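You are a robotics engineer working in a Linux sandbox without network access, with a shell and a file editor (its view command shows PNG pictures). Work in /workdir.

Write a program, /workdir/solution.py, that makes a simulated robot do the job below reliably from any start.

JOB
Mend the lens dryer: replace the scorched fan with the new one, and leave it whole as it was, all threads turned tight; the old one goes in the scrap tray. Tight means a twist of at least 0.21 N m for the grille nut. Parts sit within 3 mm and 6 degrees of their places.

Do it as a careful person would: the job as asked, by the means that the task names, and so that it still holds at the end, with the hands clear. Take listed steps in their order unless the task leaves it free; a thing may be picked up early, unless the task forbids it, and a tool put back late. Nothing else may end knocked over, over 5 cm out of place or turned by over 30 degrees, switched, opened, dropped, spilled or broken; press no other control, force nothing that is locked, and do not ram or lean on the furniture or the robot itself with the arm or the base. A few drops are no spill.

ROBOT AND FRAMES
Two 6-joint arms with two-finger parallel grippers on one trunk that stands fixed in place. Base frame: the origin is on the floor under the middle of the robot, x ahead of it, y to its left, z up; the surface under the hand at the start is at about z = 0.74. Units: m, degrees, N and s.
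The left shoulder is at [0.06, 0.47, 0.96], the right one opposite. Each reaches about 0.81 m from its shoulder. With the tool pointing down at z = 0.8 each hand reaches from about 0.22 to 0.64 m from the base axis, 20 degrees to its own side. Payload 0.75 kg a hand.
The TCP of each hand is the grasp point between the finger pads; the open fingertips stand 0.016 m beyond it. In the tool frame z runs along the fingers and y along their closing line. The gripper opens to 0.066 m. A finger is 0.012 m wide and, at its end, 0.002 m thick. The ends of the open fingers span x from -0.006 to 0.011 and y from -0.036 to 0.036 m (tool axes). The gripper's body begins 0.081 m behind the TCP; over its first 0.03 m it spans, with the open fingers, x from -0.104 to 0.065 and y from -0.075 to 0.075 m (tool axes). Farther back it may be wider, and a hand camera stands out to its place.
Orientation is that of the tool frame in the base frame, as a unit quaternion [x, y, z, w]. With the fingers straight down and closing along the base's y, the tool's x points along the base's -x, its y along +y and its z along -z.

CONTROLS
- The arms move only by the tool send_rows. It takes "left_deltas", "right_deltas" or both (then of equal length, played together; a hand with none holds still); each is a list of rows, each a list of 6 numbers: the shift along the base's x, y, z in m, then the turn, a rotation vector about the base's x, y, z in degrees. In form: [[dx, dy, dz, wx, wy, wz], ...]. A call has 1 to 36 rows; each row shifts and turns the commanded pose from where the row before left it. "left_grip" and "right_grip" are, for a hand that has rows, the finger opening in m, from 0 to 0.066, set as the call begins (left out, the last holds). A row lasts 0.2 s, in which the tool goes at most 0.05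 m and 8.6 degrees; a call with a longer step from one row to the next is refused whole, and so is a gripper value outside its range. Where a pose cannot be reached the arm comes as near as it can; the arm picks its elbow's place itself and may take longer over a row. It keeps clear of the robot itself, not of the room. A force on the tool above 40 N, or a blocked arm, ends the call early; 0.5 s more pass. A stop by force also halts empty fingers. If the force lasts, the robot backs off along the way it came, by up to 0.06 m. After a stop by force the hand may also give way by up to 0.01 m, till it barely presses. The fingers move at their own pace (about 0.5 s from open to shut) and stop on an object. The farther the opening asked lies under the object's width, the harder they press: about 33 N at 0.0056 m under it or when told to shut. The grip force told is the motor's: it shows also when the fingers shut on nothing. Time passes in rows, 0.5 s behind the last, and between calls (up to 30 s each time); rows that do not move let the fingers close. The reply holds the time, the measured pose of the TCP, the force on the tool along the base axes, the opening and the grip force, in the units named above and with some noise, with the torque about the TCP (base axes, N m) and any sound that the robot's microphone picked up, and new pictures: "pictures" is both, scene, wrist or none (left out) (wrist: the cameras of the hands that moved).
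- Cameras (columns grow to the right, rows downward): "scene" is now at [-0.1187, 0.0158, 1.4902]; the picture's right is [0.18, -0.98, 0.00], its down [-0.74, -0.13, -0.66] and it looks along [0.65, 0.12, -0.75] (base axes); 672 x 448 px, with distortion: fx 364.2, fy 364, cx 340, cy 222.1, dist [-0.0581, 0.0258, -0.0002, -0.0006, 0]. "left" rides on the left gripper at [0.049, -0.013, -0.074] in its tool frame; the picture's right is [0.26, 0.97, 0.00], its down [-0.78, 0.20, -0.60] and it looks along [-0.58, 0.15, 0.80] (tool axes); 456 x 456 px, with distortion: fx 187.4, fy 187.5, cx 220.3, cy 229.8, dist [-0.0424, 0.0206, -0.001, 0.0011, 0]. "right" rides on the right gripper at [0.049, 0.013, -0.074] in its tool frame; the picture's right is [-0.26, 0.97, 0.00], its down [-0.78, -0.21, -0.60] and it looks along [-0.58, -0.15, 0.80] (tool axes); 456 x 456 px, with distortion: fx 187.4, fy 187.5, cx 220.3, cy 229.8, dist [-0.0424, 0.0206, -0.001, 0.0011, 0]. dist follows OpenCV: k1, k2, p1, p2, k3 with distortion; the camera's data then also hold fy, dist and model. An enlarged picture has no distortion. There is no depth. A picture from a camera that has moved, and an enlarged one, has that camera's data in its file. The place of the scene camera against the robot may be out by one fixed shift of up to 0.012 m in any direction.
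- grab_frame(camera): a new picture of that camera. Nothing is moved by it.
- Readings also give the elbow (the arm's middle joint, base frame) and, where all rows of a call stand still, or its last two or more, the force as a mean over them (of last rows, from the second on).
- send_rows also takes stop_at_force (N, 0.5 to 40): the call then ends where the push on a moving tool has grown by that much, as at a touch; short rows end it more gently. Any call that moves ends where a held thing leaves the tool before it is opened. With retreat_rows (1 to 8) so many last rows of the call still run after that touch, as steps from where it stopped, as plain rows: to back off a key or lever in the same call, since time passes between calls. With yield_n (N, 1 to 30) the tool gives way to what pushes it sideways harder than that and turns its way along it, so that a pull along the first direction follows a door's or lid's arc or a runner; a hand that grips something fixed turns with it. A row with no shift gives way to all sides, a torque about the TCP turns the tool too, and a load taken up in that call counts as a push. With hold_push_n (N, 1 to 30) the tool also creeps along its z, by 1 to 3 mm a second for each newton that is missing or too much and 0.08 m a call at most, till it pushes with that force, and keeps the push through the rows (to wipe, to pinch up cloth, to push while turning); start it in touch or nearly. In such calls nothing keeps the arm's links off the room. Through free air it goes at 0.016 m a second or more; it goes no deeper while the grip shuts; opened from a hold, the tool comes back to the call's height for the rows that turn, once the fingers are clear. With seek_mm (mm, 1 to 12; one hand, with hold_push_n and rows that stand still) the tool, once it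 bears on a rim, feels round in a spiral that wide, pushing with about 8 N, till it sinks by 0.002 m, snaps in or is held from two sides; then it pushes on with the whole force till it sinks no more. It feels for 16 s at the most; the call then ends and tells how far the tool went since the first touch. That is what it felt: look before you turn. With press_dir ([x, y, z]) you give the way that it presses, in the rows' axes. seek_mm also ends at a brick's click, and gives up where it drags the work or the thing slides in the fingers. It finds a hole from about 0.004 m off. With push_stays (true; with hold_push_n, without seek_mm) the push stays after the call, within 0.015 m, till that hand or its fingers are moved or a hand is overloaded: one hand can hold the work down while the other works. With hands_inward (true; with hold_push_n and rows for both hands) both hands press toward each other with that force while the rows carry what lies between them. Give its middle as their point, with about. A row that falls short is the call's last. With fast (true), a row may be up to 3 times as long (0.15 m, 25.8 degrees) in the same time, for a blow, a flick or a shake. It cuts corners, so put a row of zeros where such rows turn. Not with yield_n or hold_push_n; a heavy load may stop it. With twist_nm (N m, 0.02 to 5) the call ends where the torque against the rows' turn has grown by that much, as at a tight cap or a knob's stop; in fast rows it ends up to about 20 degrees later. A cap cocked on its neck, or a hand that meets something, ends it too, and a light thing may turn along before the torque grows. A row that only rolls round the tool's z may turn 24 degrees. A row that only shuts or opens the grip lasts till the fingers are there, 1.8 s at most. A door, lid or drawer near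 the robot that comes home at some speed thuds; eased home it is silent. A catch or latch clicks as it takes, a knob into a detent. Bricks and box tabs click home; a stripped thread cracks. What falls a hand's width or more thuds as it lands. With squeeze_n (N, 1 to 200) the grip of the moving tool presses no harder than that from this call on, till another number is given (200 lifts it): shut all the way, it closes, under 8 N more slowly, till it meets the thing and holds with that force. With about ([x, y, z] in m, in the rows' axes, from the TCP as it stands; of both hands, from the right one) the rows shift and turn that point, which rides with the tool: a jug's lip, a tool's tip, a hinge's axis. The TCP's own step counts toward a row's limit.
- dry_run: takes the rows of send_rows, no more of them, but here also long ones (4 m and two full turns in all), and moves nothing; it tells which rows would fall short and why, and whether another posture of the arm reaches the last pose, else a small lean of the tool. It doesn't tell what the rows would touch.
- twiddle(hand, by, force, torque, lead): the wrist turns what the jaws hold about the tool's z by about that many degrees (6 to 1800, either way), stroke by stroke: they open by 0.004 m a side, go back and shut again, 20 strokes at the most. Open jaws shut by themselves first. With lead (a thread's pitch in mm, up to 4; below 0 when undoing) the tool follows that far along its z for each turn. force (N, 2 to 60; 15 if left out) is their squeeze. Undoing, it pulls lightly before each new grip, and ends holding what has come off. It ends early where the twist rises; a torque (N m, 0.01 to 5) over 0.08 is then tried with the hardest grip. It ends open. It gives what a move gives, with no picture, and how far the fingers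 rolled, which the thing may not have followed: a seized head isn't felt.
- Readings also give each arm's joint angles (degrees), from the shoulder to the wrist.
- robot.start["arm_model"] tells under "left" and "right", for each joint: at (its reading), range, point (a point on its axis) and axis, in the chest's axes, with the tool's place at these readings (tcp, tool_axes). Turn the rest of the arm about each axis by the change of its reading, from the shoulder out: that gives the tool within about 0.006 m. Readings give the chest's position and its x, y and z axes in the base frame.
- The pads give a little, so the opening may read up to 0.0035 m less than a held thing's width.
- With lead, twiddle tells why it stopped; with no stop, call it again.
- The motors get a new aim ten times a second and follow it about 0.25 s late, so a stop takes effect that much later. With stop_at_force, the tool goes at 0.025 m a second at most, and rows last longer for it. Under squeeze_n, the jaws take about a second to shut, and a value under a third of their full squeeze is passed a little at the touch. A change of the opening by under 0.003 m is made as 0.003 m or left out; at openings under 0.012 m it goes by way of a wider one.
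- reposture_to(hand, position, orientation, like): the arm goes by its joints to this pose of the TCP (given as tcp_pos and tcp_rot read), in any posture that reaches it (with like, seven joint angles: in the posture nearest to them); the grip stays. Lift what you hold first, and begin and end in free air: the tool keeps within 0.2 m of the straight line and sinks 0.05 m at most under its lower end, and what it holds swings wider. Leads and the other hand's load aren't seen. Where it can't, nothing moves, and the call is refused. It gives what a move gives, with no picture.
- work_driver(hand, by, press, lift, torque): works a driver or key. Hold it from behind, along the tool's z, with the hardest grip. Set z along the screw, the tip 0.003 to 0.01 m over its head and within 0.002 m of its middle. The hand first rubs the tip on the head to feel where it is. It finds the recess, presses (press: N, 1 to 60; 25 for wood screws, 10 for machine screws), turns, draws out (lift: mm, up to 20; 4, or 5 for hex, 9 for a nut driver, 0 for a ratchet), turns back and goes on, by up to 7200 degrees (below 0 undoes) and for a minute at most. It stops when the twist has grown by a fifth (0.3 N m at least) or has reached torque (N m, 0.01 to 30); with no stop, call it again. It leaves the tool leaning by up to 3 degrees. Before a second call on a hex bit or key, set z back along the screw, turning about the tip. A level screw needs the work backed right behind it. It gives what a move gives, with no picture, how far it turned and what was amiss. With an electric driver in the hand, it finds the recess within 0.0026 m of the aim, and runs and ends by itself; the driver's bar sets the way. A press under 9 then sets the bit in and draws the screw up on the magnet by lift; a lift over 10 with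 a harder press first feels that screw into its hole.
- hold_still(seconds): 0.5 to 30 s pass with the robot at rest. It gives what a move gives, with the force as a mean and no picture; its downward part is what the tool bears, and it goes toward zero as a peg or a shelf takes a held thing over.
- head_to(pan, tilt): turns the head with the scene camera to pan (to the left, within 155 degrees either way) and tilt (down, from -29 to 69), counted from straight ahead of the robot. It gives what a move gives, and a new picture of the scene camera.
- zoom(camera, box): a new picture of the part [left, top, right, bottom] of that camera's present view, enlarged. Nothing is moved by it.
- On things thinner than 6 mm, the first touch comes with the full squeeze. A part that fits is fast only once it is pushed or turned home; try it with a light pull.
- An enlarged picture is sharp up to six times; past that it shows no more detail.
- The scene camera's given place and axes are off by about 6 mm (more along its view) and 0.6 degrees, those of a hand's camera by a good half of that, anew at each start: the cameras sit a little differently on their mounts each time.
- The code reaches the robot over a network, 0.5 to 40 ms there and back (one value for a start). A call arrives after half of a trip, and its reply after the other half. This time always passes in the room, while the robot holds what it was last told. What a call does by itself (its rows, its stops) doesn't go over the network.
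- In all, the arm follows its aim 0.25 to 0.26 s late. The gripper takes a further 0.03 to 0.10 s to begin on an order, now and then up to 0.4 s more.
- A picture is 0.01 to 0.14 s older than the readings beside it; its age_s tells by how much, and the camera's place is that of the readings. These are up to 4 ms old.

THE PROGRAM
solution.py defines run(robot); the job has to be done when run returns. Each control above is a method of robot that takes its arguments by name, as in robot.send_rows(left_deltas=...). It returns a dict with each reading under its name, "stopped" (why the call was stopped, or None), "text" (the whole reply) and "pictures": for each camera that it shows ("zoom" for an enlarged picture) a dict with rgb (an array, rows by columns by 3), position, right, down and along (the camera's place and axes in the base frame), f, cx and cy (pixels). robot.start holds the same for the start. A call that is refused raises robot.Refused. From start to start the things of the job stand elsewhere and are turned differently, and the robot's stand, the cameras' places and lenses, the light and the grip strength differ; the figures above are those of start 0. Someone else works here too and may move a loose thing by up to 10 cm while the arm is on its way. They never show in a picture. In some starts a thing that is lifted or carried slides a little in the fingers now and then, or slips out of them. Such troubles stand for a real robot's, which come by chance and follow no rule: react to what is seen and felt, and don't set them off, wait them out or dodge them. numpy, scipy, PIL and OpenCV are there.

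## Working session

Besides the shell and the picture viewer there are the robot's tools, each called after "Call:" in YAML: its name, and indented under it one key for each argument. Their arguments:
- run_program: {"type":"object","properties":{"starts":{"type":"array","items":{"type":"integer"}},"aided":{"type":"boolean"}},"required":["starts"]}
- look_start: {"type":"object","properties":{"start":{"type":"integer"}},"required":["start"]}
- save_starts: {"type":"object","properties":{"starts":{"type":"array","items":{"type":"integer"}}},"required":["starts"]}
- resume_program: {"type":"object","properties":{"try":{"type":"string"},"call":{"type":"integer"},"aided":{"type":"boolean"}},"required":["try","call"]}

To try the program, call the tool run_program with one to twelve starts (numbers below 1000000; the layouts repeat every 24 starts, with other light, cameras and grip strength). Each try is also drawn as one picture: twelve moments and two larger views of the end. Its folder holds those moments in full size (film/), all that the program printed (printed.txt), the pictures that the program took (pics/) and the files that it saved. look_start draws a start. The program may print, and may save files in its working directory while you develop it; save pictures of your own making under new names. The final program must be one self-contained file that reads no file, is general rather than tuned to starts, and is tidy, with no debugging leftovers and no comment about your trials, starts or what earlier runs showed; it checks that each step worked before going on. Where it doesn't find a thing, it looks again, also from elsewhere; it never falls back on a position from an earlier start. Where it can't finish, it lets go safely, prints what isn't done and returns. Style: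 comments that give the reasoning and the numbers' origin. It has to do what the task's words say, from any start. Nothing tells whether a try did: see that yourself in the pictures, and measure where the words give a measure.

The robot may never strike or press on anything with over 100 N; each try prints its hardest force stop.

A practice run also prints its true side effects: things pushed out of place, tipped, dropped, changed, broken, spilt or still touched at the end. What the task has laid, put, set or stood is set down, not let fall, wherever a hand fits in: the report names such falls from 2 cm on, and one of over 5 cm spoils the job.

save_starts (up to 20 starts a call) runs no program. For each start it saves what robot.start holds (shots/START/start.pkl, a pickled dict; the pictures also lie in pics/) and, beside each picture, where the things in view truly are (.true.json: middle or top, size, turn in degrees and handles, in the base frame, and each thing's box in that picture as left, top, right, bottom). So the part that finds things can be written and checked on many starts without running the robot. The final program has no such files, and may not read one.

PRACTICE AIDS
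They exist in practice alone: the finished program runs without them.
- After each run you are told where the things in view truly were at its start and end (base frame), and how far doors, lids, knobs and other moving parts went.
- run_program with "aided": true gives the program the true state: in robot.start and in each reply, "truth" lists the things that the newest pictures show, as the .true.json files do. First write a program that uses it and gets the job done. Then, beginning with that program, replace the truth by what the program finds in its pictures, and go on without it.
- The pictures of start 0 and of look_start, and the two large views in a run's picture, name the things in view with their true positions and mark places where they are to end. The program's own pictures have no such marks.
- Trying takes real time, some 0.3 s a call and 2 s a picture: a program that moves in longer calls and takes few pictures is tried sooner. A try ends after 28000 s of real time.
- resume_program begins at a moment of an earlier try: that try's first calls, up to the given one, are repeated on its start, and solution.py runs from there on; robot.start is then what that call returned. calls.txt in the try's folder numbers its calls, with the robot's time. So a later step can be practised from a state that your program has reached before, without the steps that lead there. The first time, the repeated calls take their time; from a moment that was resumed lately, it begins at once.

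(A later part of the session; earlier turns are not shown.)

```bash
cd /workdir/dev; wc -l vis.py arm.py table.py job.py devlib.py; cat build.sh; cat vis.py
```

```text
  444 vis.py
  318 arm.py
   60 table.py
  837 job.py
   65 devlib.py
 1724 total
#!/bin/bash
cd /workdir/dev; cat vis.py arm.py table.py job.py devlib.py "$@" > ../solution.py; python3 -m py_compile ../solution.py
import itertools

import cv2
import numpy as np
from scipy.optimize import least_squares
from scipy.spatial.transform import Rotation

MM = 0.001
DEG = np.pi / 180
UP = np.array([0.0, 0.0, 1.0])


def turn(rotvec):
    return cv2.Rodrigues(np.asarray(rotvec, float))[0]


def rotvec(R):
    return Rotation.from_matrix(R).as_rotvec()


def frame(p=(0, 0, 0), R=None, yaw=0.0):
    T = np.eye(4)
    T[:3, :3] = turn(UP * yaw) if R is None else R
    T[:3, 3] = p
    return T


def inv(T):
    return frame(-T[:3, :3].T @ T[:3, 3], T[:3, :3].T)


def apply(T, P):
    return np.asarray(P, float) @ T[:3, :3].T + T[:3, 3]


def unit(v):
    return v / np.maximum(np.linalg.norm(v, axis=-1, keepdims=True), 1e-12)


class Shape:
    """A rectangle of half sides (a, b) about (x, 0), grown by the radius r."""

    def __init__(self, r, a=0.0, b=0.0, x=0.0):
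        self.r, self.a, self.b, self.x = r * MM, a * MM, b * MM, x * MM

    def distance(self, P):
        d = np.abs(P[:, :2] - [self.x, 0]) - [self.a, self.b]
        return np.linalg.norm(np.maximum(d, 0), axis=1) + np.minimum(d.max(1), 0) - self.r

    def outline(self):
        length = 2 * np.pi * self.r + 4 * (self.a + self.b)
        step = np.clip(length / 130, 0.8 * MM, 3 * MM)
        corners = np.array([[1, 1], [-1, 1], [-1, -1], [1, -1], [1, 1]]) * [self.a, self.b]
        points, normals = [], []
        for k in range(4):
            n = max(2, round(self.r * np.pi / 2 / step))
            m = round(np.linalg.norm(corners[k + 1] - corners[k]) / step)
            angles = np.r_[k + (np.arange(n) + 0.5) / n, np.full(m, k + 1)] * np.pi / 2
            along = np.r_[np.zeros(n), (np.arange(m) + 0.5) / max(m, 1)]
            normals.append(np.c_[np.cos(angles), np.sin(angles)])
            points.append(corners[k] + np.outer(along, corners[k + 1] - corners[k]))
        normals = np.vstack(normals)
        return np.vstack(points) + self.r * normals + [self.x, 0], normals

    def crossing(self, origin, rays):
        """Ray lengths at which the rays enter and leave the upright prism over the shape."""
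        o, d = origin[:2] - [self.x, 0], rays[:, :2] + 1e-12
        enter, leave = np.full(len(d), np.inf), np.full(len(d), -np.inf)
        spans = []
        for corner in {(i * self.a, j * self.b) for i in (-1, 1) for j in (-1, 1)}:
            e = o - corner
            dd, de = (d * d).sum(1), d @ e
            root = de * de - dd * (e @ e - self.r ** 2)
            half = np.sign(root) * np.sqrt(np.abs(root))
            spans.append(((-de - half) / dd, (-de + half) / dd))
        for half in ([self.a + self.r, self.b], [self.a, self.b + self.r]):
            if min(half) > 0:
                t0, t1 = (-np.array(half) - o) / d, (np.array(half) - o) / d
                spans.append((np.minimum(t0, t1).max(1), np.maximum(t0, t1).min(1)))
        for t0, t1 in spans:
            enter = np.where(t0 < t1, np.minimum(enter, t0), enter)
            leave = np.where(t0 < t1, np.maximum(leave, t1), leave)
        return enter, leave


class Solid:
    """An upright prism of one colour: a union of shapes, less holes, with rounded edges."""

    def __init__(self, colour, z0, z1, shapes, holes=(), edge=0.0, sharp=True):
        self.colour, self.z0, self.z1 = COLOUR_NAMES.index(colour), z0 * MM, z1 * MM
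        self.shapes, self.holes, self.edge = shapes, holes, edge * MM
        self.rims = []
        for shape in shapes if sharp else ():
            P, N = shape.outline()
            free = np.ones(len(P), bool)
            for other in shapes:
                if other is not shape:
                    free &= other.distance(P) > 3 * MM
            self.rims.append((P, N, free))
        for hole in holes if sharp else ():
            P, N = hole.outline()
            self.rims.append((P, -N, np.ones(len(P), bool)))

    def distance(self, P):
        """How far points lie beside or above the solid."""
        beside = np.min([shape.distance(P) for shape in self.shapes], 0)
        return np.max([beside, P[:, 2] - self.z1] + [-hole.distance(P) for hole in self.holes], 0)

    def contour(self, eye):
        """Points of the outline as seen from the eye, with the surface normals there."""
        points, normals = [np.zeros((0, 3))], [np.zeros((0, 3))]
        tags = [np.zeros(0, int)]
        for k, (P, N, free) in enumerate(self.rims):
            N = np.c_[N, np.zeros(len(N))]
            for z, sign in ((self.z1 - self.edge, 1), (self.z0 + self.edge, -1)):
                core = np.c_[P, np.full(len(P), z)] - self.edge * N
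                side, face = ((eye - core) * N).sum(1), sign * (eye[2] - z)
                grazed = free & (side * face < 0) & (sign > 0 or k < len(self.shapes) or self.z1 - self.z0 < MM)
                normal = unit(abs(face) * N + np.outer(np.abs(side), sign * UP))[grazed]
                points.append(core[grazed] + self.edge * normal)
                normals.append(normal)
                tags.append(np.full(len(normal), 3 * k + (sign < 0)))
            side = ((eye[:2] - P) * N[:, :2]).sum(1)
            count = int((self.z1 - self.z0 - 2 * self.edge) / (1.2 * MM))
            if k < len(self.shapes) and count:
                for i in np.flatnonzero(free & (side * np.roll(side, -1) < 0)):
                    i = min(i, (i + 1) % len(P), key=lambda j: abs(side[j]))
                    z = np.linspace(self.z0 + self.edge, self.z1 - self.edge, count + 2)[1:-1]
                    points.append(np.c_[np.tile(P[i], (count, 1)), z])
                    normals.append(np.tile(N[i], (count, 1)))
                    tags.append(np.full(count, 3 * k + 2))
        self.tags = np.concatenate(tags)
        return np.vstack(points), np.vstack(normals)

    def depth(self, eye, rays):
        """Ray lengths to the first hit; rounding takes 0.55 of its radius off a sharp edge."""
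        t0 = (self.z0 + 0.55 * self.edge - eye[2]) / (rays[:, 2] + 1e-12)
        t1 = (self.z1 - 0.55 * self.edge - eye[2]) / (rays[:, 2] + 1e-12)
        holes = [hole.crossing(eye, rays) for hole in self.holes]
        best = np.full(len(rays), np.inf)
        for shape in self.shapes:
            enter, leave = shape.crossing(eye, rays)
            enter, leave = np.maximum(enter, np.minimum(t0, t1)), np.minimum(leave, np.maximum(t0, t1))
            for h0, h1 in holes:
                enter = np.where((h0 < enter) & (enter < h1), h1, enter)
            best = np.where((enter < leave) & (enter > 0), np.minimum(best, enter), best)
        return best


# log brightness, red-blue and green chroma, each with its spread
COLOURS = {
    "table": ((0.0, 0.0, 0.0), (0.35, 0.035, 0.04)),
    "blue": ((-0.5, -0.17, 0.0), (0.4, 0.065, 0.05)),
    "cream": ((0.15, 0.065, 0.03), (0.3, 0.045, 0.05)),
    "black": ((-1.3, -0.03, 0.0), (0.4, 0.06, 0.06)),
    "lid": ((-0.85, -0.02, 0.0), (0.35, 0.05, 0.05)),
    "pit": ((-1.9, -0.01, 0.0), (0.4, 0.06, 0.06)),
    "sheen": ((-0.6, -0.01, 0.0), (0.2, 0.04, 0.04)),
    "brass": ((-0.65, 0.3, 0.11), (0.45, 0.11, 0.09)),
    "glare": ((0.4, 0.06, 0.05), (0.25, 0.08, 0.06)),
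    "bore": ((-1.4, 0.22, 0.0), (0.45, 0.13, 0.11)),
    "yellow": ((-0.3, 0.42, 0.23), (0.45, 0.1, 0.1)),
    "brown": ((-1.2, 0.16, -0.01), (0.45, 0.07, 0.06)),
    "steel": ((-0.6, 0.0, 0.0), (0.55, 0.06, 0.05)),
    "red": ((-0.7, 0.5, -0.45), (0.35, 0.15, 0.15)),
}
COLOUR_NAMES = list(COLOURS)
GLOSSY = np.array([COLOUR_NAMES.index({"black": "sheen", "brass": "glare", "pit": "table"}.get(name, name)) for name in COLOURS])
COLOUR_MEAN, COLOUR_SPREAD = np.array(list(COLOURS.values())).transpose(1, 0, 2)

PLATE = [Shape(46), Shape(12, a=60)]
BASE = [Solid("blue", 11, 40, [Shape(20, a=62, b=36)], edge=3),
        Solid("black", 40, 40.2, [Shape(35.3)]),
        Solid("table", 40, 40.4, [Shape(18.4)]),
        Solid("steel", 40, 60, [Shape(3)], sharp=False),
        Solid("steel", 40, 111, [Shape(3, x=-60), Shape(3, x=60)], sharp=False)]
SHROUD = [Solid("black", 0, 22, PLATE, [Shape(38)], sharp=False),
          Solid("black", 0, 22, [Shape(12, x=-60), Shape(12, x=60)], edge=1.5),
          Solid("black", 22, 27.2, PLATE, [Shape(21.8)], sharp=False),
          Solid("lid", 27.2, 27.6, PLATE, [Shape(21.8)]),
          Solid("pit", 0, 0.2, [Shape(38)], sharp=False),
          Solid("pit", 27.6, 27.8, [Shape(3.5, x=-60), Shape(3.5, x=60)])]
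HEATER = [Solid("cream", 0, 15, PLATE, [Shape(0.5, a=24, b=24)], edge=1),
          Solid("steel", 2, 13, [Shape(0.5, a=24, b=24)], sharp=False)]
GRILLE = [Solid("blue", 0, 15, PLATE, [Shape(37.3)], edge=1.5),
          Solid("steel", 2, 10, [Shape(37.3)], sharp=False)]
NUT = [Solid("brass", 3.5, 15, [Shape(14)], edge=0.6), Solid("brass", 0, 3.5, [Shape(7.5)]),
       Solid("bore", 15, 15.2, [Shape(3.6)]), Solid("bore", -0.2, 0, [Shape(3.6)])]
NEW_FAN, OLD_FAN = ([Solid(colour, 0, 3, [Shape(33)]), Solid(colour, 3, 25, [Shape(9)], sharp=False)]
                    for colour in ("yellow", "brown"))
TRAY = [Solid("red", 0, 25, [Shape(10, a=55, b=45)], [Shape(7, a=55, b=45)], edge=1),
        Solid("red", 0, 0.2, [Shape(8, a=55, b=45)], sharp=False)]


class Picture:
    def __init__(self, data, white=(1, 1, 1)):
        self.rgb = data["rgb"]
        self.height, self.width = self.rgb.shape[:2]
        self.f = np.array([data["f"], data.get("fy", data["f"])])
        self.centre = np.array([data["cx"], data["cy"]])
        self.dist = np.array(data.get("dist", np.zeros(5)), float)
        axes = np.array([data["right"], data["down"], data["along"]]).T
        self.told = frame(data["position"], Rotation.from_matrix(axes).as_matrix())
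        self.smooth = cv2.GaussianBlur(self.rgb.astype(np.float32) / np.float32(white), (0, 0), 0.7)
        self.tones = tones(self.smooth)
        self.hidden = np.zeros((self.height, self.width), np.uint8)

    def project(self, P):
        x, y = (P[..., :2] / np.maximum(P[..., 2:], 1e-3)).T
        k1, k2, p1, p2, k3 = self.dist
        r2 = np.minimum(x * x + y * y, 4.0)
        gain = 1 + r2 * (k1 + r2 * (k2 + r2 * k3))
        return np.array([x * gain + 2 * p1 * x * y + p2 * (r2 + 2 * x * x),
                         y * gain + p1 * (r2 + 2 * y * y) + 2 * p2 * x * y]).T * self.f + self.centre

    def rays(self, uv):
        flat = (np.reshape(uv, (-1, 1, 2)) - self.centre) / self.f
        flat = cv2.undistortPoints(flat, np.eye(3), self.dist)[:, 0]
        return unit(np.c_[flat, np.ones(len(flat))])

    def sample(self, image, uv):
        return cv2.remap(image, uv.astype(np.float32), None, cv2.INTER_LINEAR,
                         borderMode=cv2.BORDER_REPLICATE)

    def shows(self, uv):
        inside = ((uv > 2) & (uv < [self.width - 3, self.height - 3])).all(-1)
        u, v = np.where(inside[..., None], uv + 0.5, 0).astype(int).T
        return inside & (self.hidden[v, u].T == 0)


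def tones(rgb):
    r, g, b = rgb[..., 0], rgb[..., 1], rgb[..., 2]
    total = r + g + b + 30
    return np.stack([np.log(total), (r - b) / total, (2 * g - r - b) / total], -1)


def first_hit(bodies, rays):
    depth, colour = np.full(len(rays), np.inf), np.zeros(len(rays), int)
    for solids, T in bodies:
        eye, local = inv(T)[:3, 3], rays @ T[:3, :3]
        for solid in solids:
            d = solid.depth(eye, local)
            colour[d < depth] = solid.colour
            depth = np.minimum(depth, d)
    return depth, colour


class Edges:
    """The colour edges that some bodies should show in a picture; poses are in the camera frame."""

    def __init__(self, picture, bodies, others):
        P, N, inner, tags = [], [], [], []
        for i, (solids, T) in enumerate(bodies):
            for j, solid in enumerate(solids):
                points, normals = solid.contour(inv(T)[:3, 3])
                P.append(apply(T, points))
                N.append(normals @ T[:3, :3].T)
                inner.append(np.full(len(points), solid.colour))
                tags.append(solid.tags + 100 * j + 1000 * i)
        P, N, inner, tags = np.vstack(P), np.vstack(N), np.concatenate(inner), np.concatenate(tags)
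        reach = np.linalg.norm(P, axis=1)
        aside = N * np.maximum(0.6 * MM, 2 * reach / picture.f[0])[:, None]
        d_in, c_in = first_hit(bodies + others, unit(P - aside))
        _, outer = first_hit(bodies + others, unit(P + aside))
        _, beyond = first_hit(bodies + others, unit(P + 1.8 * aside))
        uv = picture.project(P)
        keep = ((c_in == inner) & (outer != inner) & (outer == beyond) & (d_in > reach - 45 * MM)
                & (P[:, 2] > 0.02) & picture.shows(uv))
        along = unit(picture.project(P + 1e-4 * np.cross(unit(P), N)) - uv)
        normal = np.c_[along[:, 1], -along[:, 0]]
        self.P, self.uv, self.normal = P[keep], uv[keep], normal[keep]
        self.inner, self.outer, self.tags = inner[keep], outer[keep], tags[keep]

    def likeness(self, inside, outside):
        """How well tones on the two sides (edges by candidates by 3) suit each edge, from 0 to 1."""
        best = 0
        for inner, outer in (self.inner, self.outer), (GLOSSY[self.inner], GLOSSY[self.outer]):
            m0, m1 = COLOUR_MEAN[inner, None], COLOUR_MEAN[outer, None]
            s0, s1 = COLOUR_SPREAD[inner, None], COLOUR_SPREAD[outer, None]
            both = np.hypot(s0, s1)
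            step, due = (outside - inside) / both, (m1 - m0) / both
            misfit = ((((inside - m0) / s0)[..., 1:] ** 2).sum(-1) + (((outside - m1) / s1)[..., 1:] ** 2).sum(-1)
                      + (step - due)[..., 0] ** 2)
            contrast = np.clip(2.5 * (step * due).sum(-1) / ((due * due).sum(-1) + 1e-9) - 0.35, 0, 1)
            best = np.maximum(best, contrast * np.exp(-np.maximum(misfit - 5, 0) / 4))
        return best

    def best_shift(self, picture, radius):
        step = max(2.0, radius / 14)
        grid = np.arange(-radius, radius + 1, step)
        shifts = np.stack(np.meshgrid(grid, grid), -1).reshape(-1, 2)
        aside = (1.5 + 0.7 * step) * self.normal
        score = self.likeness(picture.sample(picture.tones, (self.uv - aside)[:, None] + shifts),
                              picture.sample(picture.tones, (self.uv + aside)[:, None] + shifts)).mean(0)
        best = np.argmax(score * (1 - 0.15 * (shifts ** 2).sum(1) / radius ** 2))
        return shifts[best], score[best]

    def measure(self, picture, radius):
        """Each edge's offset along its normal in pixels, and how surely it was found."""
        s = np.arange(-radius - 3, radius + 4)
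        line = self.uv[:, None] + s[:, None] * self.normal[:, None]
        rgb = picture.sample(picture.smooth, line)
        tone = tones(rgb)
        likeness = self.likeness(tone[:, :-6], tone[:, 6:])
        free = picture.shows(line)
        likeness *= free[:, :-6] & free[:, 6:]
        jump = rgb[:, 6:] - rgb[:, :-6]
        slope = ((rgb[:, 4:-2] - rgb[:, 2:-4]) * unit(jump)).sum(-1)
        score = likeness * np.sqrt(np.maximum(slope, 0)) * (1 - 0.4 * (s[3:-3] / radius) ** 2)
        rows, k = np.arange(len(rgb)), score.argmax(1)
        window = rgb[rows[:, None], k[:, None] + np.arange(7)]
        rise = np.diff((window * unit(jump[rows, k])[:, None]).sum(-1), axis=1)
        rise = np.maximum(rise - 0.25 * rise.max(1, keepdims=True), 1e-9)
        offset = s[k + 3] + (rise * (np.arange(6) - 2.5)).sum(1) / rise.sum(1)
        return offset, likeness[rows, k] * (slope[rows, k] > 4)


class Fit:
    """A pose in the camera frame with its covariance, and the count and share of the due edges that bear it out."""

    def __init__(self, T, information, good=(False,)):
        self.T, self.cov, self.count, self.share = T, np.linalg.inv(information), np.sum(good), np.mean(good)

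    def score(self):
        return self.count * self.share


def fit(picture, parts, guess, spread, others=(), radius=12, pivot=(0, 0, 0)):
    """Pose in the camera frame of a rigid group of parts, by pulling its edges onto the picture's."""
    others = list(others)
    prior = np.diag(1 / np.asarray(spread, float) ** 2) if np.ndim(spread) == 1 else np.linalg.inv(spread)
    T = guess.copy()
    for stage, reach in enumerate(([0] if radius > 12 else []) + [12, 8, 5, 3, 3][(radius < 8) * 2:]):
        edges = Edges(picture, [(solids, T @ place) for solids, place in parts], others)
        if len(edges.P) < 8:
            return Fit(guess, prior)
        if reach:
            offset, sure = edges.measure(picture, reach)
        else:
            offset, sure = edges.normal @ edges.best_shift(picture, radius)[0], np.ones(len(edges.P))
        local = apply(inv(T), edges.P)
        scale = max(0.7, reach / 4) if reach else 6.0
        for _ in range(4):
            P = apply(T, local)
            uv = picture.project(P)
            miss = offset - ((uv - edges.uv) * edges.normal).sum(1)
            pull = np.stack([((picture.project(P + 1e-5 * axis) - uv) * edges.normal).sum(1) / 1e-5
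                             for axis in guess[:3, :3].T], 1)
            arm = (P - apply(T, pivot)) @ guess[:3, :3]
            J = np.c_[pull, np.cross(arm, pull)]
            weight = sure / (2.5 * scale) ** 2
            if reach:
                weight = weight / (1 + (miss / (scale * (3 if _ == 0 else 1.5))) ** 2) ** 2
            away = np.r_[(apply(T, pivot) - apply(guess, pivot)) @ guess[:3, :3],
                         rotvec(guess[:3, :3].T @ T[:3, :3])]
            H = J.T @ (J * weight[:, None]) + prior
            d = np.linalg.solve(H, J.T @ (weight * miss) - prior @ away)
            R = turn(guess[:3, :3] @ d[3:]) @ T[:3, :3]
            T = frame(apply(T, pivot) + guess[:3, :3] @ d[:3] - R @ pivot, R)
    found = Fit(T, H, (sure > 0.3) & (np.abs(miss) < 1.5))
    note_fit(found, edges, miss, sure)
    return found


def is_flipped(picture, T):
    """Whether a nut, fitted by its outline, lies the other way up: its top is plain, its foot has the collar's step."""
    facing = -unit(T[:3, 3]) @ T[:3, 2]
    radii, angles = np.meshgrid(np.linspace(5, 11, 13) * MM, np.arange(0, 360, 10) * DEG)
    ring = np.stack([radii * np.cos(angles), radii * np.sin(angles), np.full(radii.shape, 15 * MM if facing > 0 else 3.5 * MM)], -1)
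    light = picture.sample(picture.tones[..., 0], picture.project(apply(T, ring)))
    step = np.abs(light[:, 2:] - light[:, :-2]).max(1)
    note('   facing %.2f step' % facing, np.percentile(step, [25, 50, 75]) * 100)
    return abs(facing) > 0.5 and (np.median(step) > 0.05) == (facing > 0)


def white_point(rgb):
    pixels = cv2.blur(rgb, (5, 5))[::4, ::4].reshape(-1, 3).astype(float)
    total = pixels.sum(1)
    pixels = pixels[(total > np.percentile(total, 60)) & (pixels.max(1) < 250)]
    white = np.median(pixels / pixels.mean(1, keepdims=True), axis=0)
    return white / white.mean()


FINGER = np.array([[15.73, 17.65, -20], [8.61, 1.96, 16], [8.61, -0.1, 16], [-1.23, -0.1, 16], [-21.6, 5.59, -40]]) * MM


def finger_edges(width):
    points, ahead, sides = [], [], []
    for side in (-1, 1):
        corners = (FINGER + [0, width / 2, 0]) * [1, side, 1]
        for a, b, count in ((0, 1, 24), (2, 3, 8), (3, 4, 32)):
            share = np.linspace(0.1, 0.9, count)[:, None]
            points.append(corners[a] + share * (corners[b] - corners[a]))
            ahead.append(points[-1] + 0.01 * side * (corners[b] - corners[a]))
    return np.vstack(points), np.vstack(ahead)


def fit_mount(shots, told):
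    """The camera's pose in the tool frame, from the dark fingers' outline in (picture, opening) shots."""
    def seen(picture, width, mount):
        uv, ahead = (picture.project(apply(inv(mount), P)) for P in finger_edges(width))
        along = unit(ahead - uv)
        return uv, np.c_[-along[:, 1], along[:, 0]]

    picture, width = shots[0]
    grid = np.arange(-12, 12.1, 1.2) * MM
    shifts = np.stack(np.meshgrid(grid, grid, grid), -1).reshape(-1, 3)
    P = apply(inv(told), finger_edges(width)[0][::2, None] - shifts)
    uv, normal = picture.project(P), 2.5 * seen(picture, width, told)[1][::2, None]
    light = picture.tones[..., 0]
    score = np.clip(picture.sample(light, uv + normal) - picture.sample(light, uv - normal), 0, 0.8).mean(0)
    x = np.r_[shifts[score.argmax()], np.zeros(3)]
    mount = lambda x: frame(told[:3, 3] + x[:3], turn(x[3:]) @ told[:3, :3])
    for reach in (8, 4, 3):
        found = []
        for picture, width in shots:
            uv, normal = seen(picture, width, mount(x))
            s = np.arange(-reach - 2, reach + 3)
            light = picture.sample(picture.smooth, uv[:, None] + s[:, None] * normal[:, None]).sum(-1)
            rise = light[:, 2:] - light[:, :-2]
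            rows, k = np.arange(len(uv)), rise[:, 1:-1].argmax(1) + 1
            a, b, c = rise[rows, k - 1], rise[rows, k], rise[rows, k + 1]
            offset = s[k + 1] + np.clip((a - c) / (2 * (a - 2 * b + c) - 1e-6), -1, 1)
            found.append((uv + offset[:, None] * normal, normal, (b > 40) & picture.shows(uv)))

        def misses(x):
            out = [((seen(*shot, mount(x))[0] - uv) * normal).sum(1)[ok] for shot, (uv, normal, ok) in zip(shots, found)]
            return np.concatenate(out + [x[:3] / (4 * MM), x[3:] / (0.35 * DEG)])
        result = least_squares(misses, x, loss="cauchy", x_scale=MM)
        x = result.x
    return mount(x), (np.abs(result.fun) < 1).sum()


FINGER_SHADE = np.vstack([np.array([[-23, 9, -68], [20, 60, -75], [34, 60, -48], [34, 22, -48], [20, 12, -30]]) * MM, FINGER,
                          np.array([[-26, 6, -52]]) * MM])


def hide_fingers(picture, mount, width):
    for side in (-1, 1):
        corners = (FINGER_SHADE + [0, width / 2, 0]) * [1, side, 1]
        outline = np.linspace(corners, np.roll(corners, -1, 0), 6, axis=1).reshape(-1, 3)
        uv = np.round(picture.project(apply(inv(mount), outline))).astype(np.int32)
        cv2.fillPoly(picture.hidden, [uv], 1)
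        cv2.polylines(picture.hidden, [uv], True, 1, 5)
```

```bash
cd /workdir/dev; cat arm.py; cat table.py
```

```text
CAUGHT = 9


def tool_down(heading):
    """Tool axes with the fingers down and the hand camera looking along the heading."""
    return turn(UP * heading) @ np.diag([-1.0, 1.0, -1.0])


def heading_of(v):
    return np.arctan2(v[1], v[0])


def lean_of(tool):
    """The angle between a tool's fingers and straight down."""
    return np.arccos(np.clip(-tool[2, 2], -1, 1))


def raised(T, dz):
    return frame(UP * dz) @ T


def between(A, B, share):
    return frame(A[:3, 3] + share * (B[:3, 3] - A[:3, 3]), turn(share * rotvec(B[:3, :3] @ A[:3, :3].T)) @ A[:3, :3])


def easing(seconds):
    """The share of the way done after each row of 0.2 s, slower at both ends."""
    count = int(np.ceil(seconds / 0.2)) + 1
    pace = np.minimum(np.minimum(np.arange(count), np.arange(count)[::-1]) + 1, 2.5)
    return np.cumsum(pace) / pace.sum()


class Trouble(Exception):
    """A step did not come off; the job looks at the table afresh and goes on from what it finds."""


class Arm:
    JOINTS = [0, 1, 3, 4, 5, 6]
    HAND, REACH = 0.2, 0.601
    SLACK = np.array([0.1, 0.25, 0.25, 0.15, 0.3, 0.3]) * DEG

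    def __init__(self, robot, side):
        self.robot, self.side = robot, side
        model, chest = robot.start["arm_model"][side], np.array(robot.start["chest position"])
        self.rest = np.array(model["at"])[self.JOINTS] * DEG
        self.limits = np.array(model["range"])[self.JOINTS] * DEG
        self.points = np.array(model["point"])[self.JOINTS] + chest
        self.axes = unit(np.array(model["axis"])[self.JOINTS])
        self.tool = frame(model["tcp"] + chest, Rotation.from_matrix(np.transpose(model["tool_axes"])).as_matrix())
        self.shoulder = self.points[1]
        self.shift, self.offsets, self.bias = np.zeros(3), np.zeros(6), np.zeros(6)
        self.read(robot.start)
        self.forget()
        self.parked, self.calibrated, self.least_width = False, False, 0.0
        data = robot.start["pictures"][side]
        self.white = white_point(data["rgb"])
        self.lens = Picture(data, self.white)
        self.mount = fit_mount([(self.lens, self.width)], inv(self.pose) @ self.lens.told)[0]

    def shot(self, close_on=None):
        """A picture of the hand's camera, whole or enlarged round a point, and that camera's pose."""
        camera = self.pose @ self.mount
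        if close_on is None:
            data = self.robot.grab_frame(camera=self.side)["pictures"][self.side]
        else:
            half = self.lens.width // 5
            middle = np.clip(self.lens.project(apply(inv(camera), close_on)), half, 4 * half).astype(int)
            data = self.robot.zoom(camera=self.side, box=np.r_[middle - half, middle + half].tolist())["pictures"]["zoom"]
        picture = Picture(data, self.white)
        hide_fingers(picture, self.mount, self.width)
        return picture, camera

    def chain(self, q):
        """The tool's pose as it would be read at these joint angles, and each joint's axis and point."""
        T, axes, points = np.eye(4), [], []
        for axis, point, angle in zip(self.axes, self.points, q - self.rest):
            axes.append(T[:3, :3] @ axis)
            points.append(apply(T, point))
            R = turn(axis * angle)
            T = T @ frame(point - R @ point, R)
        return T @ self.tool, np.array(axes), np.array(points)

    def jacobian(self, q, point=(0, 0, 0)):
        T, axes, points = self.chain(q)
        return T, np.vstack([np.cross(axes, apply(T, point) - points).T, axes.T])

    def solve(self, goal, q):
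        for _ in range(40):
            T, J = self.jacobian(q)
            miss = np.r_[goal[:3, 3] - T[:3, 3], rotvec(goal[:3, :3] @ T[:3, :3].T)]
            if np.abs(miss).max() < 1e-6:
                return q
            step = np.linalg.solve(J.T @ J + 1e-8 * np.eye(6), J.T @ miss)
            q = q + step / max(1, np.abs(step).max() / 0.3)
        raise Trouble(f"the {self.side} hand does not reach {goal[:3, 3].round(3)}")

    def sag(self, q):
        T, axes, points = self.chain(q)
        torque = np.zeros(6)
        for joints, mass, at in ((2, 0.17, points[2]), (3, 0.69, points[4]), (6, 0.7, apply(T, [0, 0, -0.1]))):
            torque[:joints] += (np.cross(at - points, -9.81 * mass * UP) * axes).sum(1)[:joints]
        return torque * [0, 0.003, 0.0022, 0.008, 0.011, 0]

    def friction(self, q):
        """How far an aim has to lead each joint to move it; that grows with the joint's load."""
        return np.array([0.27, 0.08, 0.15, 0.15, 0, 0.23]) * DEG + np.abs(self.sag(q)) * [0, 0.56, 0.75, 0, 0, 0]

    def read(self, reply):
        self.reply = reply
        value = lambda name: np.array(reply[f"{self.side}_{name}"])
        q = value("joint angles")[self.JOINTS] * DEG
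        T, J = self.jacobian(q)
        miss = np.r_[value("tcp_pos") - T[:3, 3], rotvec(Rotation.from_quat(value("tcp_rot")).as_matrix() @ T[:3, :3].T)]
        weight = 1 / np.repeat([0.12 * MM, 0.06 * DEG], 3)
        A = J * weight[:, None]
        self.q = q + np.linalg.solve(A.T @ A + np.eye(6) / (0.035 * DEG) ** 2, A.T @ (weight * miss))
        self.force, self.torque, self.width = value("contact_force"), value("torque"), float(value("width"))
        self.twist = -self.torque @ T[:3, 2]

    @property
    def pose(self):
        return frame(self.shift) @ self.chain(self.q + self.offsets)[0]

    def calibrate(self, pose):
        """Take the tool's true pose: its turn from the read one goes to the wrist's joints, the rest is a shift."""
        self.shift = np.zeros(3)
        for _ in range(4):
            T, J = self.jacobian(self.q + self.offsets)
            self.offsets[3:] += np.linalg.solve(J[3:, 3:], rotvec(pose[:3, :3] @ T[:3, :3].T))
        self.shift, self.calibrated = (pose - self.pose)[:3, 3], True

    def joints_for(self, pose, near):
        return self.solve(frame(-self.shift) @ pose, near + self.offsets) - self.offsets

    def send(self, rows, grip=None, **options):
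        options[f"{self.side}_deltas"] = (np.array(rows) / [1, 1, 1, DEG, DEG, DEG]).tolist()
        if grip is not None:
            options[f"{self.side}_grip"], self.least_width = float(grip), 0.0
        self.read(self.robot.send_rows(**options))
        if self.reply["stopped"]:
            self.forget()
            if "twist_nm" not in options:
                raise Trouble(f"the {self.side} arm was stopped: {self.reply['stopped']}")
        if f"{self.side} hand out of reach" in self.reply["text"]:
            self.forget()
            raise Trouble(f"the {self.side} hand did not get where it was sent")
        if self.least_width and self.width < self.least_width:
            self.least_width = 0.0
            raise Trouble(f"the {self.side} hand has lost its hold")
        return self.reply["stopped"]

    def play(self, aims, **options):
        poses = [self.chain(aim)[0] for aim in [self.aim] + aims]
        rows = []
        for A, B in zip(poses, poses[1:]):
            row = np.r_[B[:3, 3] - A[:3, 3], rotvec(B[:3, :3] @ A[:3, :3].T)]
            pieces = 1 + int(max(np.linalg.norm(row[:3]) / 0.049, np.linalg.norm(row[3:]) / (8.5 * DEG)))
            rows += [row / pieces] * pieces
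        self.aim = aims[-1]
        for k in range(0, len(rows), 36):
            self.send(rows[k:k + 36], **options)

    def forget(self):
        self.aim, self.wound = self.q - self.sag(self.q), np.zeros(6)

    def wind(self):
        """How far the aim leads each joint. In free air friction bounds that, which mends a lost aim."""
        lead = self.aim - self.q + self.sag(self.q)
        bound = self.friction(self.q) + self.SLACK
        wind = np.clip(lead - self.bias, -bound, bound)
        self.bias = lead - wind
        return wind

    def relax(self, **options):
        """Take the lead out of the aim, so that the hand neither creeps on nor drags what it is about to grip."""
        self.wound = np.zeros(6)
        return self.play([self.aim - self.wind() * [1, 1, 1, 0, 0, 0]], **options)

    def anchor(self):
        self.aim, self.bias = self.aim - self.bias, np.zeros(6)
        T = self.chain(self.aim)[0]
        self.read(self.robot.reposture_to(hand=self.side, position=T[:3, 3].tolist(),
                                          orientation=Rotation.from_matrix(T[:3, :3]).as_quat().tolist(),
                                          like=np.insert(self.aim / DEG, 2, 0).tolist()))

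    def roll(self, angle, rise=0.0, step=15 * DEG, **options):
        """Turn the wrist's last joint alone, anticlockwise as seen from above."""
        axis = -self.chain(self.aim)[0][:3, 2]
        return self.nudge(axis * rise, axis * angle, int(np.ceil(abs(angle) / step)), **options)

    def follow(self, path, **options):
        wind, aims = self.wind(), []
        for before, q in zip([self.q] + path, path):
            wind = np.clip(wind + 2.5 * (q - before), -self.friction(q), self.friction(q))
            aims.append(q - self.sag(q) + self.bias + wind)
        self.wound = wind
        return self.play(aims, **options)

    def slide(self, rise, speed=0.025, **options):
        """Straight up or down with no regard to where the hand has got to: for a hand that a stud guides."""
        count = int(np.ceil(abs(rise) / speed / 0.2))
        before, aims = self.q, [self.aim]
        for k in range(1, count + 1):
            q = self.joints_for(raised(self.pose, rise * k / count), before)
            wound = np.clip(self.wound + 2.5 * (q - before), -self.friction(q), self.friction(q))
            aims.append(aims[-1] + q - before - self.sag(q) + self.sag(before) + wound - self.wound)
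            before, self.wound = q, wound
        return self.play(aims[1:], **options)

    def unload(self, way=1):
        """Back away, up or down, till the hand has truly moved: at first the aim only unwinds the joints."""
        start = self.pose[2, 3]
        for _ in range(8):
            self.slide(way * 4 * MM)
            if way * (self.pose[2, 3] - start) > 3 * MM or way * self.force[2] < -CAUGHT:
                break

    def move(self, goal, speed=0.1, **options):
        """A straight line to the goal, easing in and out."""
        start = self.pose
        seconds = max(np.linalg.norm(goal[:3, 3] - start[:3, 3]) / speed,
                      np.linalg.norm(rotvec(goal[:3, :3] @ start[:3, :3].T)) / (35 * DEG))
        path = [self.q]
        for share in easing(seconds):
            path.append(self.joints_for(self.eased(between(start, goal, share)), path[-1]))
        return self.follow(path[1:], **options)

    def wrist(self, pose):
        """The wrist's centre, counted from the shoulder."""
        return pose[:3, 3] - self.shift - self.HAND * pose[:3, 2] - self.shoulder

    def stretch(self, pose):
        """How far the wrist's centre would lie beyond the arm's reach."""
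        wrist = self.wrist(pose)
        return np.linalg.norm(wrist) - self.REACH + 0.15 * max(0.04 - wrist[2], 0)

    def bend(self, pose):
        """How far the hand points under the forearm's line. With both in line, the wrist's joints would whirl."""
        wrist = self.wrist(pose)
        slope = np.arcsin(unit(wrist)[2]) - np.arccos(min(np.linalg.norm(wrist) / self.REACH, 1))
        return np.arcsin(np.clip(turn(UP * heading_of(wrist)) @ [np.sin(slope), 0, -np.cos(slope)] @ pose[:3, 2], -1, 1))

    def facing(self, point):
        return heading_of(point - self.shoulder)

    def eased(self, pose):
        """The pose, leant outward about the TCP as far as it takes to reach it."""
        lean = turn(turn(UP * self.facing(pose[:3, 3])) @ [0, -0.5 * DEG, 0])
        for _ in range(90):
            if self.stretch(pose) < 0:
                break
            pose = frame(pose[:3, 3], lean @ pose[:3, :3])
        return pose

    def polar(self, pose):
        """Bearing, radius and height about the shoulder; then roll and lean, counted from that bearing."""
        offset, bearing = pose[:3, 3] - self.shoulder, self.facing(pose[:3, 3])
        R = turn(-UP * bearing) @ pose[:3, :3]
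        lean = unit(np.cross(R[:, 2], UP)) * lean_of(pose)
        return np.r_[bearing, np.hypot(*offset[:2]), pose[2, 3], heading_of(-turn(-lean) @ R[:, 0]), lean[:2]]

    def travel(self, goal, level, **options):
        """Up to the level, round the shoulder and down again: the wrist never passes the end of its roll."""
        first, last = self.polar(self.pose), self.polar(goal)
        corners = np.array([first, first, last, last])
        corners[1:3, 2] = np.maximum(corners[1:3, 2], level)
        path = [self.q]
        for a, b in zip(corners, corners[1:]):
            seconds = (np.abs(b - a) / [30 * DEG, 0.2, 0.15, 36 * DEG, 20 * DEG, 20 * DEG]).max()
            for share in easing(seconds) if seconds else ():
                bearing, radius, z, roll, *lean = a + share * (b - a)
                pose = frame(self.shoulder * [1, 1, 0], yaw=bearing) @ frame([radius, 0, z], turn(lean + [0]) @ tool_down(roll))
                path.append(self.joints_for(self.eased(pose), path[-1]))
        return self.follow(path[1:], **options)

    def nudge(self, shift=(0, 0, 0), spin=(0, 0, 0), rows=1, **options):
        """Shift and turn the aim itself: for moves in touch with something."""
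        row = np.r_[shift, spin] / rows
        for _ in range(rows):
            T = self.chain(self.aim)[0]
            self.aim = self.solve(frame(T[:3, 3] + row[:3], turn(row[3:]) @ T[:3, :3]), self.aim)
        return self.send([row] * rows, **options)

    def steer(self, goal, point, sink=0.0, **options):
        """Bring a point of the tool over its place in the goal, by the nearly frictionless wrist alone."""
        pose, J = self.pose, self.jacobian(self.q + self.offsets, point)[1]
        miss = np.r_[apply(goal, point) - apply(pose, point), rotvec(goal[:3, :3] @ pose[:3, :3].T)]
        step = np.r_[0, 0, 0, np.linalg.solve(J[np.ix_([0, 1, 5], [3, 4, 5])], miss[[0, 1, 5]])]
        step += np.linalg.solve(J, [0, 0, -sink, 0, 0, 0])
        wind, friction = self.wind(), self.friction(self.q)
        bound = np.maximum(friction, np.abs(wind))
        lead = np.where(friction > 0, np.clip(wind + 2.5 * step, -bound, bound) - wind, 0)
        self.wound = np.clip(wind + lead, -friction, friction)
        return self.play([self.aim + step + lead], **options)

    def wiggle(self, point):
        """Rock a point of the tool to and fro, and then the tool about it, by the wrist alone."""
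        J = self.jacobian(self.q + self.offsets, point)[1][np.ix_([0, 1, 5], [3, 4, 5])]
        ways = turn(UP * heading_of(self.pose[:3, 0])) * [3.5 * MM, 3.5 * MM, 2.5 * DEG]
        steps = np.c_[np.zeros((3, 3)), np.linalg.solve(J, ways).T]
        return self.play([self.aim + share * step for step in steps for share in (1, 1, -1, -1, 0.7, 0.7, -0.4, 0)])

    def settle(self, goal, point, tolerance):
        """Bring a point of the tool to its place in the goal, in free air. It tells whether the air was free."""
        for _ in range(8):
            pose = self.pose
            miss, spin = apply(goal, point) - apply(pose, point), rotvec(goal[:3, :3] @ pose[:3, :3].T)
            if self.force[2] > 10 and miss[2] < 1.8 * MM:
                return False
            if np.linalg.norm(miss[:2]) > 3.5 * MM or abs(miss[2]) > 1.8 * MM or np.linalg.norm(spin[:2]) > 1.2 * DEG:
                self.move(goal, 0.03)
            elif np.linalg.norm(miss[:2]) > tolerance or abs(spin[2]) > tolerance / 0.1:
                self.steer(goal, point)
            else:
                break
        return True


TABLE = 0.74
CELL = 2.5 * MM
CELLS = np.stack(np.meshgrid(np.arange(0.1, 0.8, CELL), np.arange(-0.55, 0.62, CELL), [TABLE], indexing="ij"), -1)[:, :, 0]


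def top_view(picture, camera, height=0.0):
    """The tones over the table as seen from above, with the brightness counted from the table's."""
    uv = picture.project(apply(inv(camera), CELLS + height * UP))
    view, shown = picture.sample(picture.tones, uv), picture.shows(uv)
    view[..., 0] -= np.percentile(view[shown, 0], 60)
    return view, shown


def blobs(picture, camera, solid, height):
    """The places, at a height over the table, that look like a patch of the solid's colour and size; best first."""
    view, shown = top_view(picture, camera, height + (solid.z0 + solid.z1) / 2)
    odds = np.exp(-0.5 * (((view[..., None, :] - COLOUR_MEAN[[solid.colour, 0]]) / COLOUR_SPREAD[[solid.colour, 0]]) ** 2).sum(-1))
    like = shown * odds[..., 0] / (odds.sum(-1) + 0.03)
    radius = (solid.shapes[0].r + solid.shapes[0].b) / CELL
    score = cv2.GaussianBlur(like, (0, 0), 0.7 * radius) - cv2.GaussianBlur(like, (0, 0), 1.5 * radius)
    peaks = (score > 0.03) & (score == cv2.dilate(score, np.ones((int(radius) | 1,) * 2)))
    return CELLS[peaks][np.argsort(-score[peaks])] + height * UP


def room_in(mask):
    """Each cell's distance from the mask's border: above 0 inside, below 0 outside."""
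    inside, outside = (cv2.distanceTransform(np.uint8(m), cv2.DIST_L2, 5) for m in (mask, ~mask))
    return np.clip(inside - outside, -400, 400) * CELL


def lookup(grid, points):
    index = np.round((points[..., :2] - CELLS[0, 0, :2]) / CELL).astype(int)
    index = np.clip(index, 0, np.array(grid.shape) - 1)
    return grid[index[..., 0], index[..., 1]]


def hulls(mask, joint=False):
    """The convex hull of each piece of a mask, or of all pieces together."""
    filled = np.zeros(mask.shape, np.uint8)
    contours = cv2.findContours(np.uint8(mask), cv2.RETR_EXTERNAL, cv2.CHAIN_APPROX_SIMPLE)[0]
    for contour in [np.vstack(contours)] if joint and contours else contours:
        cv2.fillConvexPoly(filled, cv2.convexHull(contour), 1)
    return filled > 0


def map_table(picture, camera, bodies):
    """Two maps: the room on the bare table, and the distance from whatever stands on it besides the bodies."""
    view, shown = top_view(picture, camera)
    slope = np.hypot(*np.gradient(cv2.GaussianBlur(view[..., 0], (0, 0), 1.0)))
    plain = shown & (slope < 0.025) & (view[..., 0] > -0.6) & (np.hypot(view[..., 1], view[..., 2]) < 0.06)
    _, labels, sizes, _ = cv2.connectedComponentsWithStats(np.uint8(room_in(plain) > 15 * MM))
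    bare = room_in((labels > 0) & (sizes[labels, cv2.CC_STAT_AREA] * CELL ** 2 > 0.02)) > -15 * MM
    rays = unit(apply(inv(camera), CELLS[::2, ::2]))
    depth, _ = first_hit([(solids, inv(camera) @ T) for solids, T in bodies], rays.reshape(-1, 3))
    known = cv2.resize(np.uint8(np.isfinite(depth)).reshape(rays.shape[:2]), bare.shape[::-1]) > 0
    strange = hulls(bare, joint=True) & ~bare & (room_in(known) < -20 * MM)
    strange = hulls(room_in(room_in(strange) > 20 * MM) > -20 * MM)
    return room_in(bare), room_in(~strange)
```

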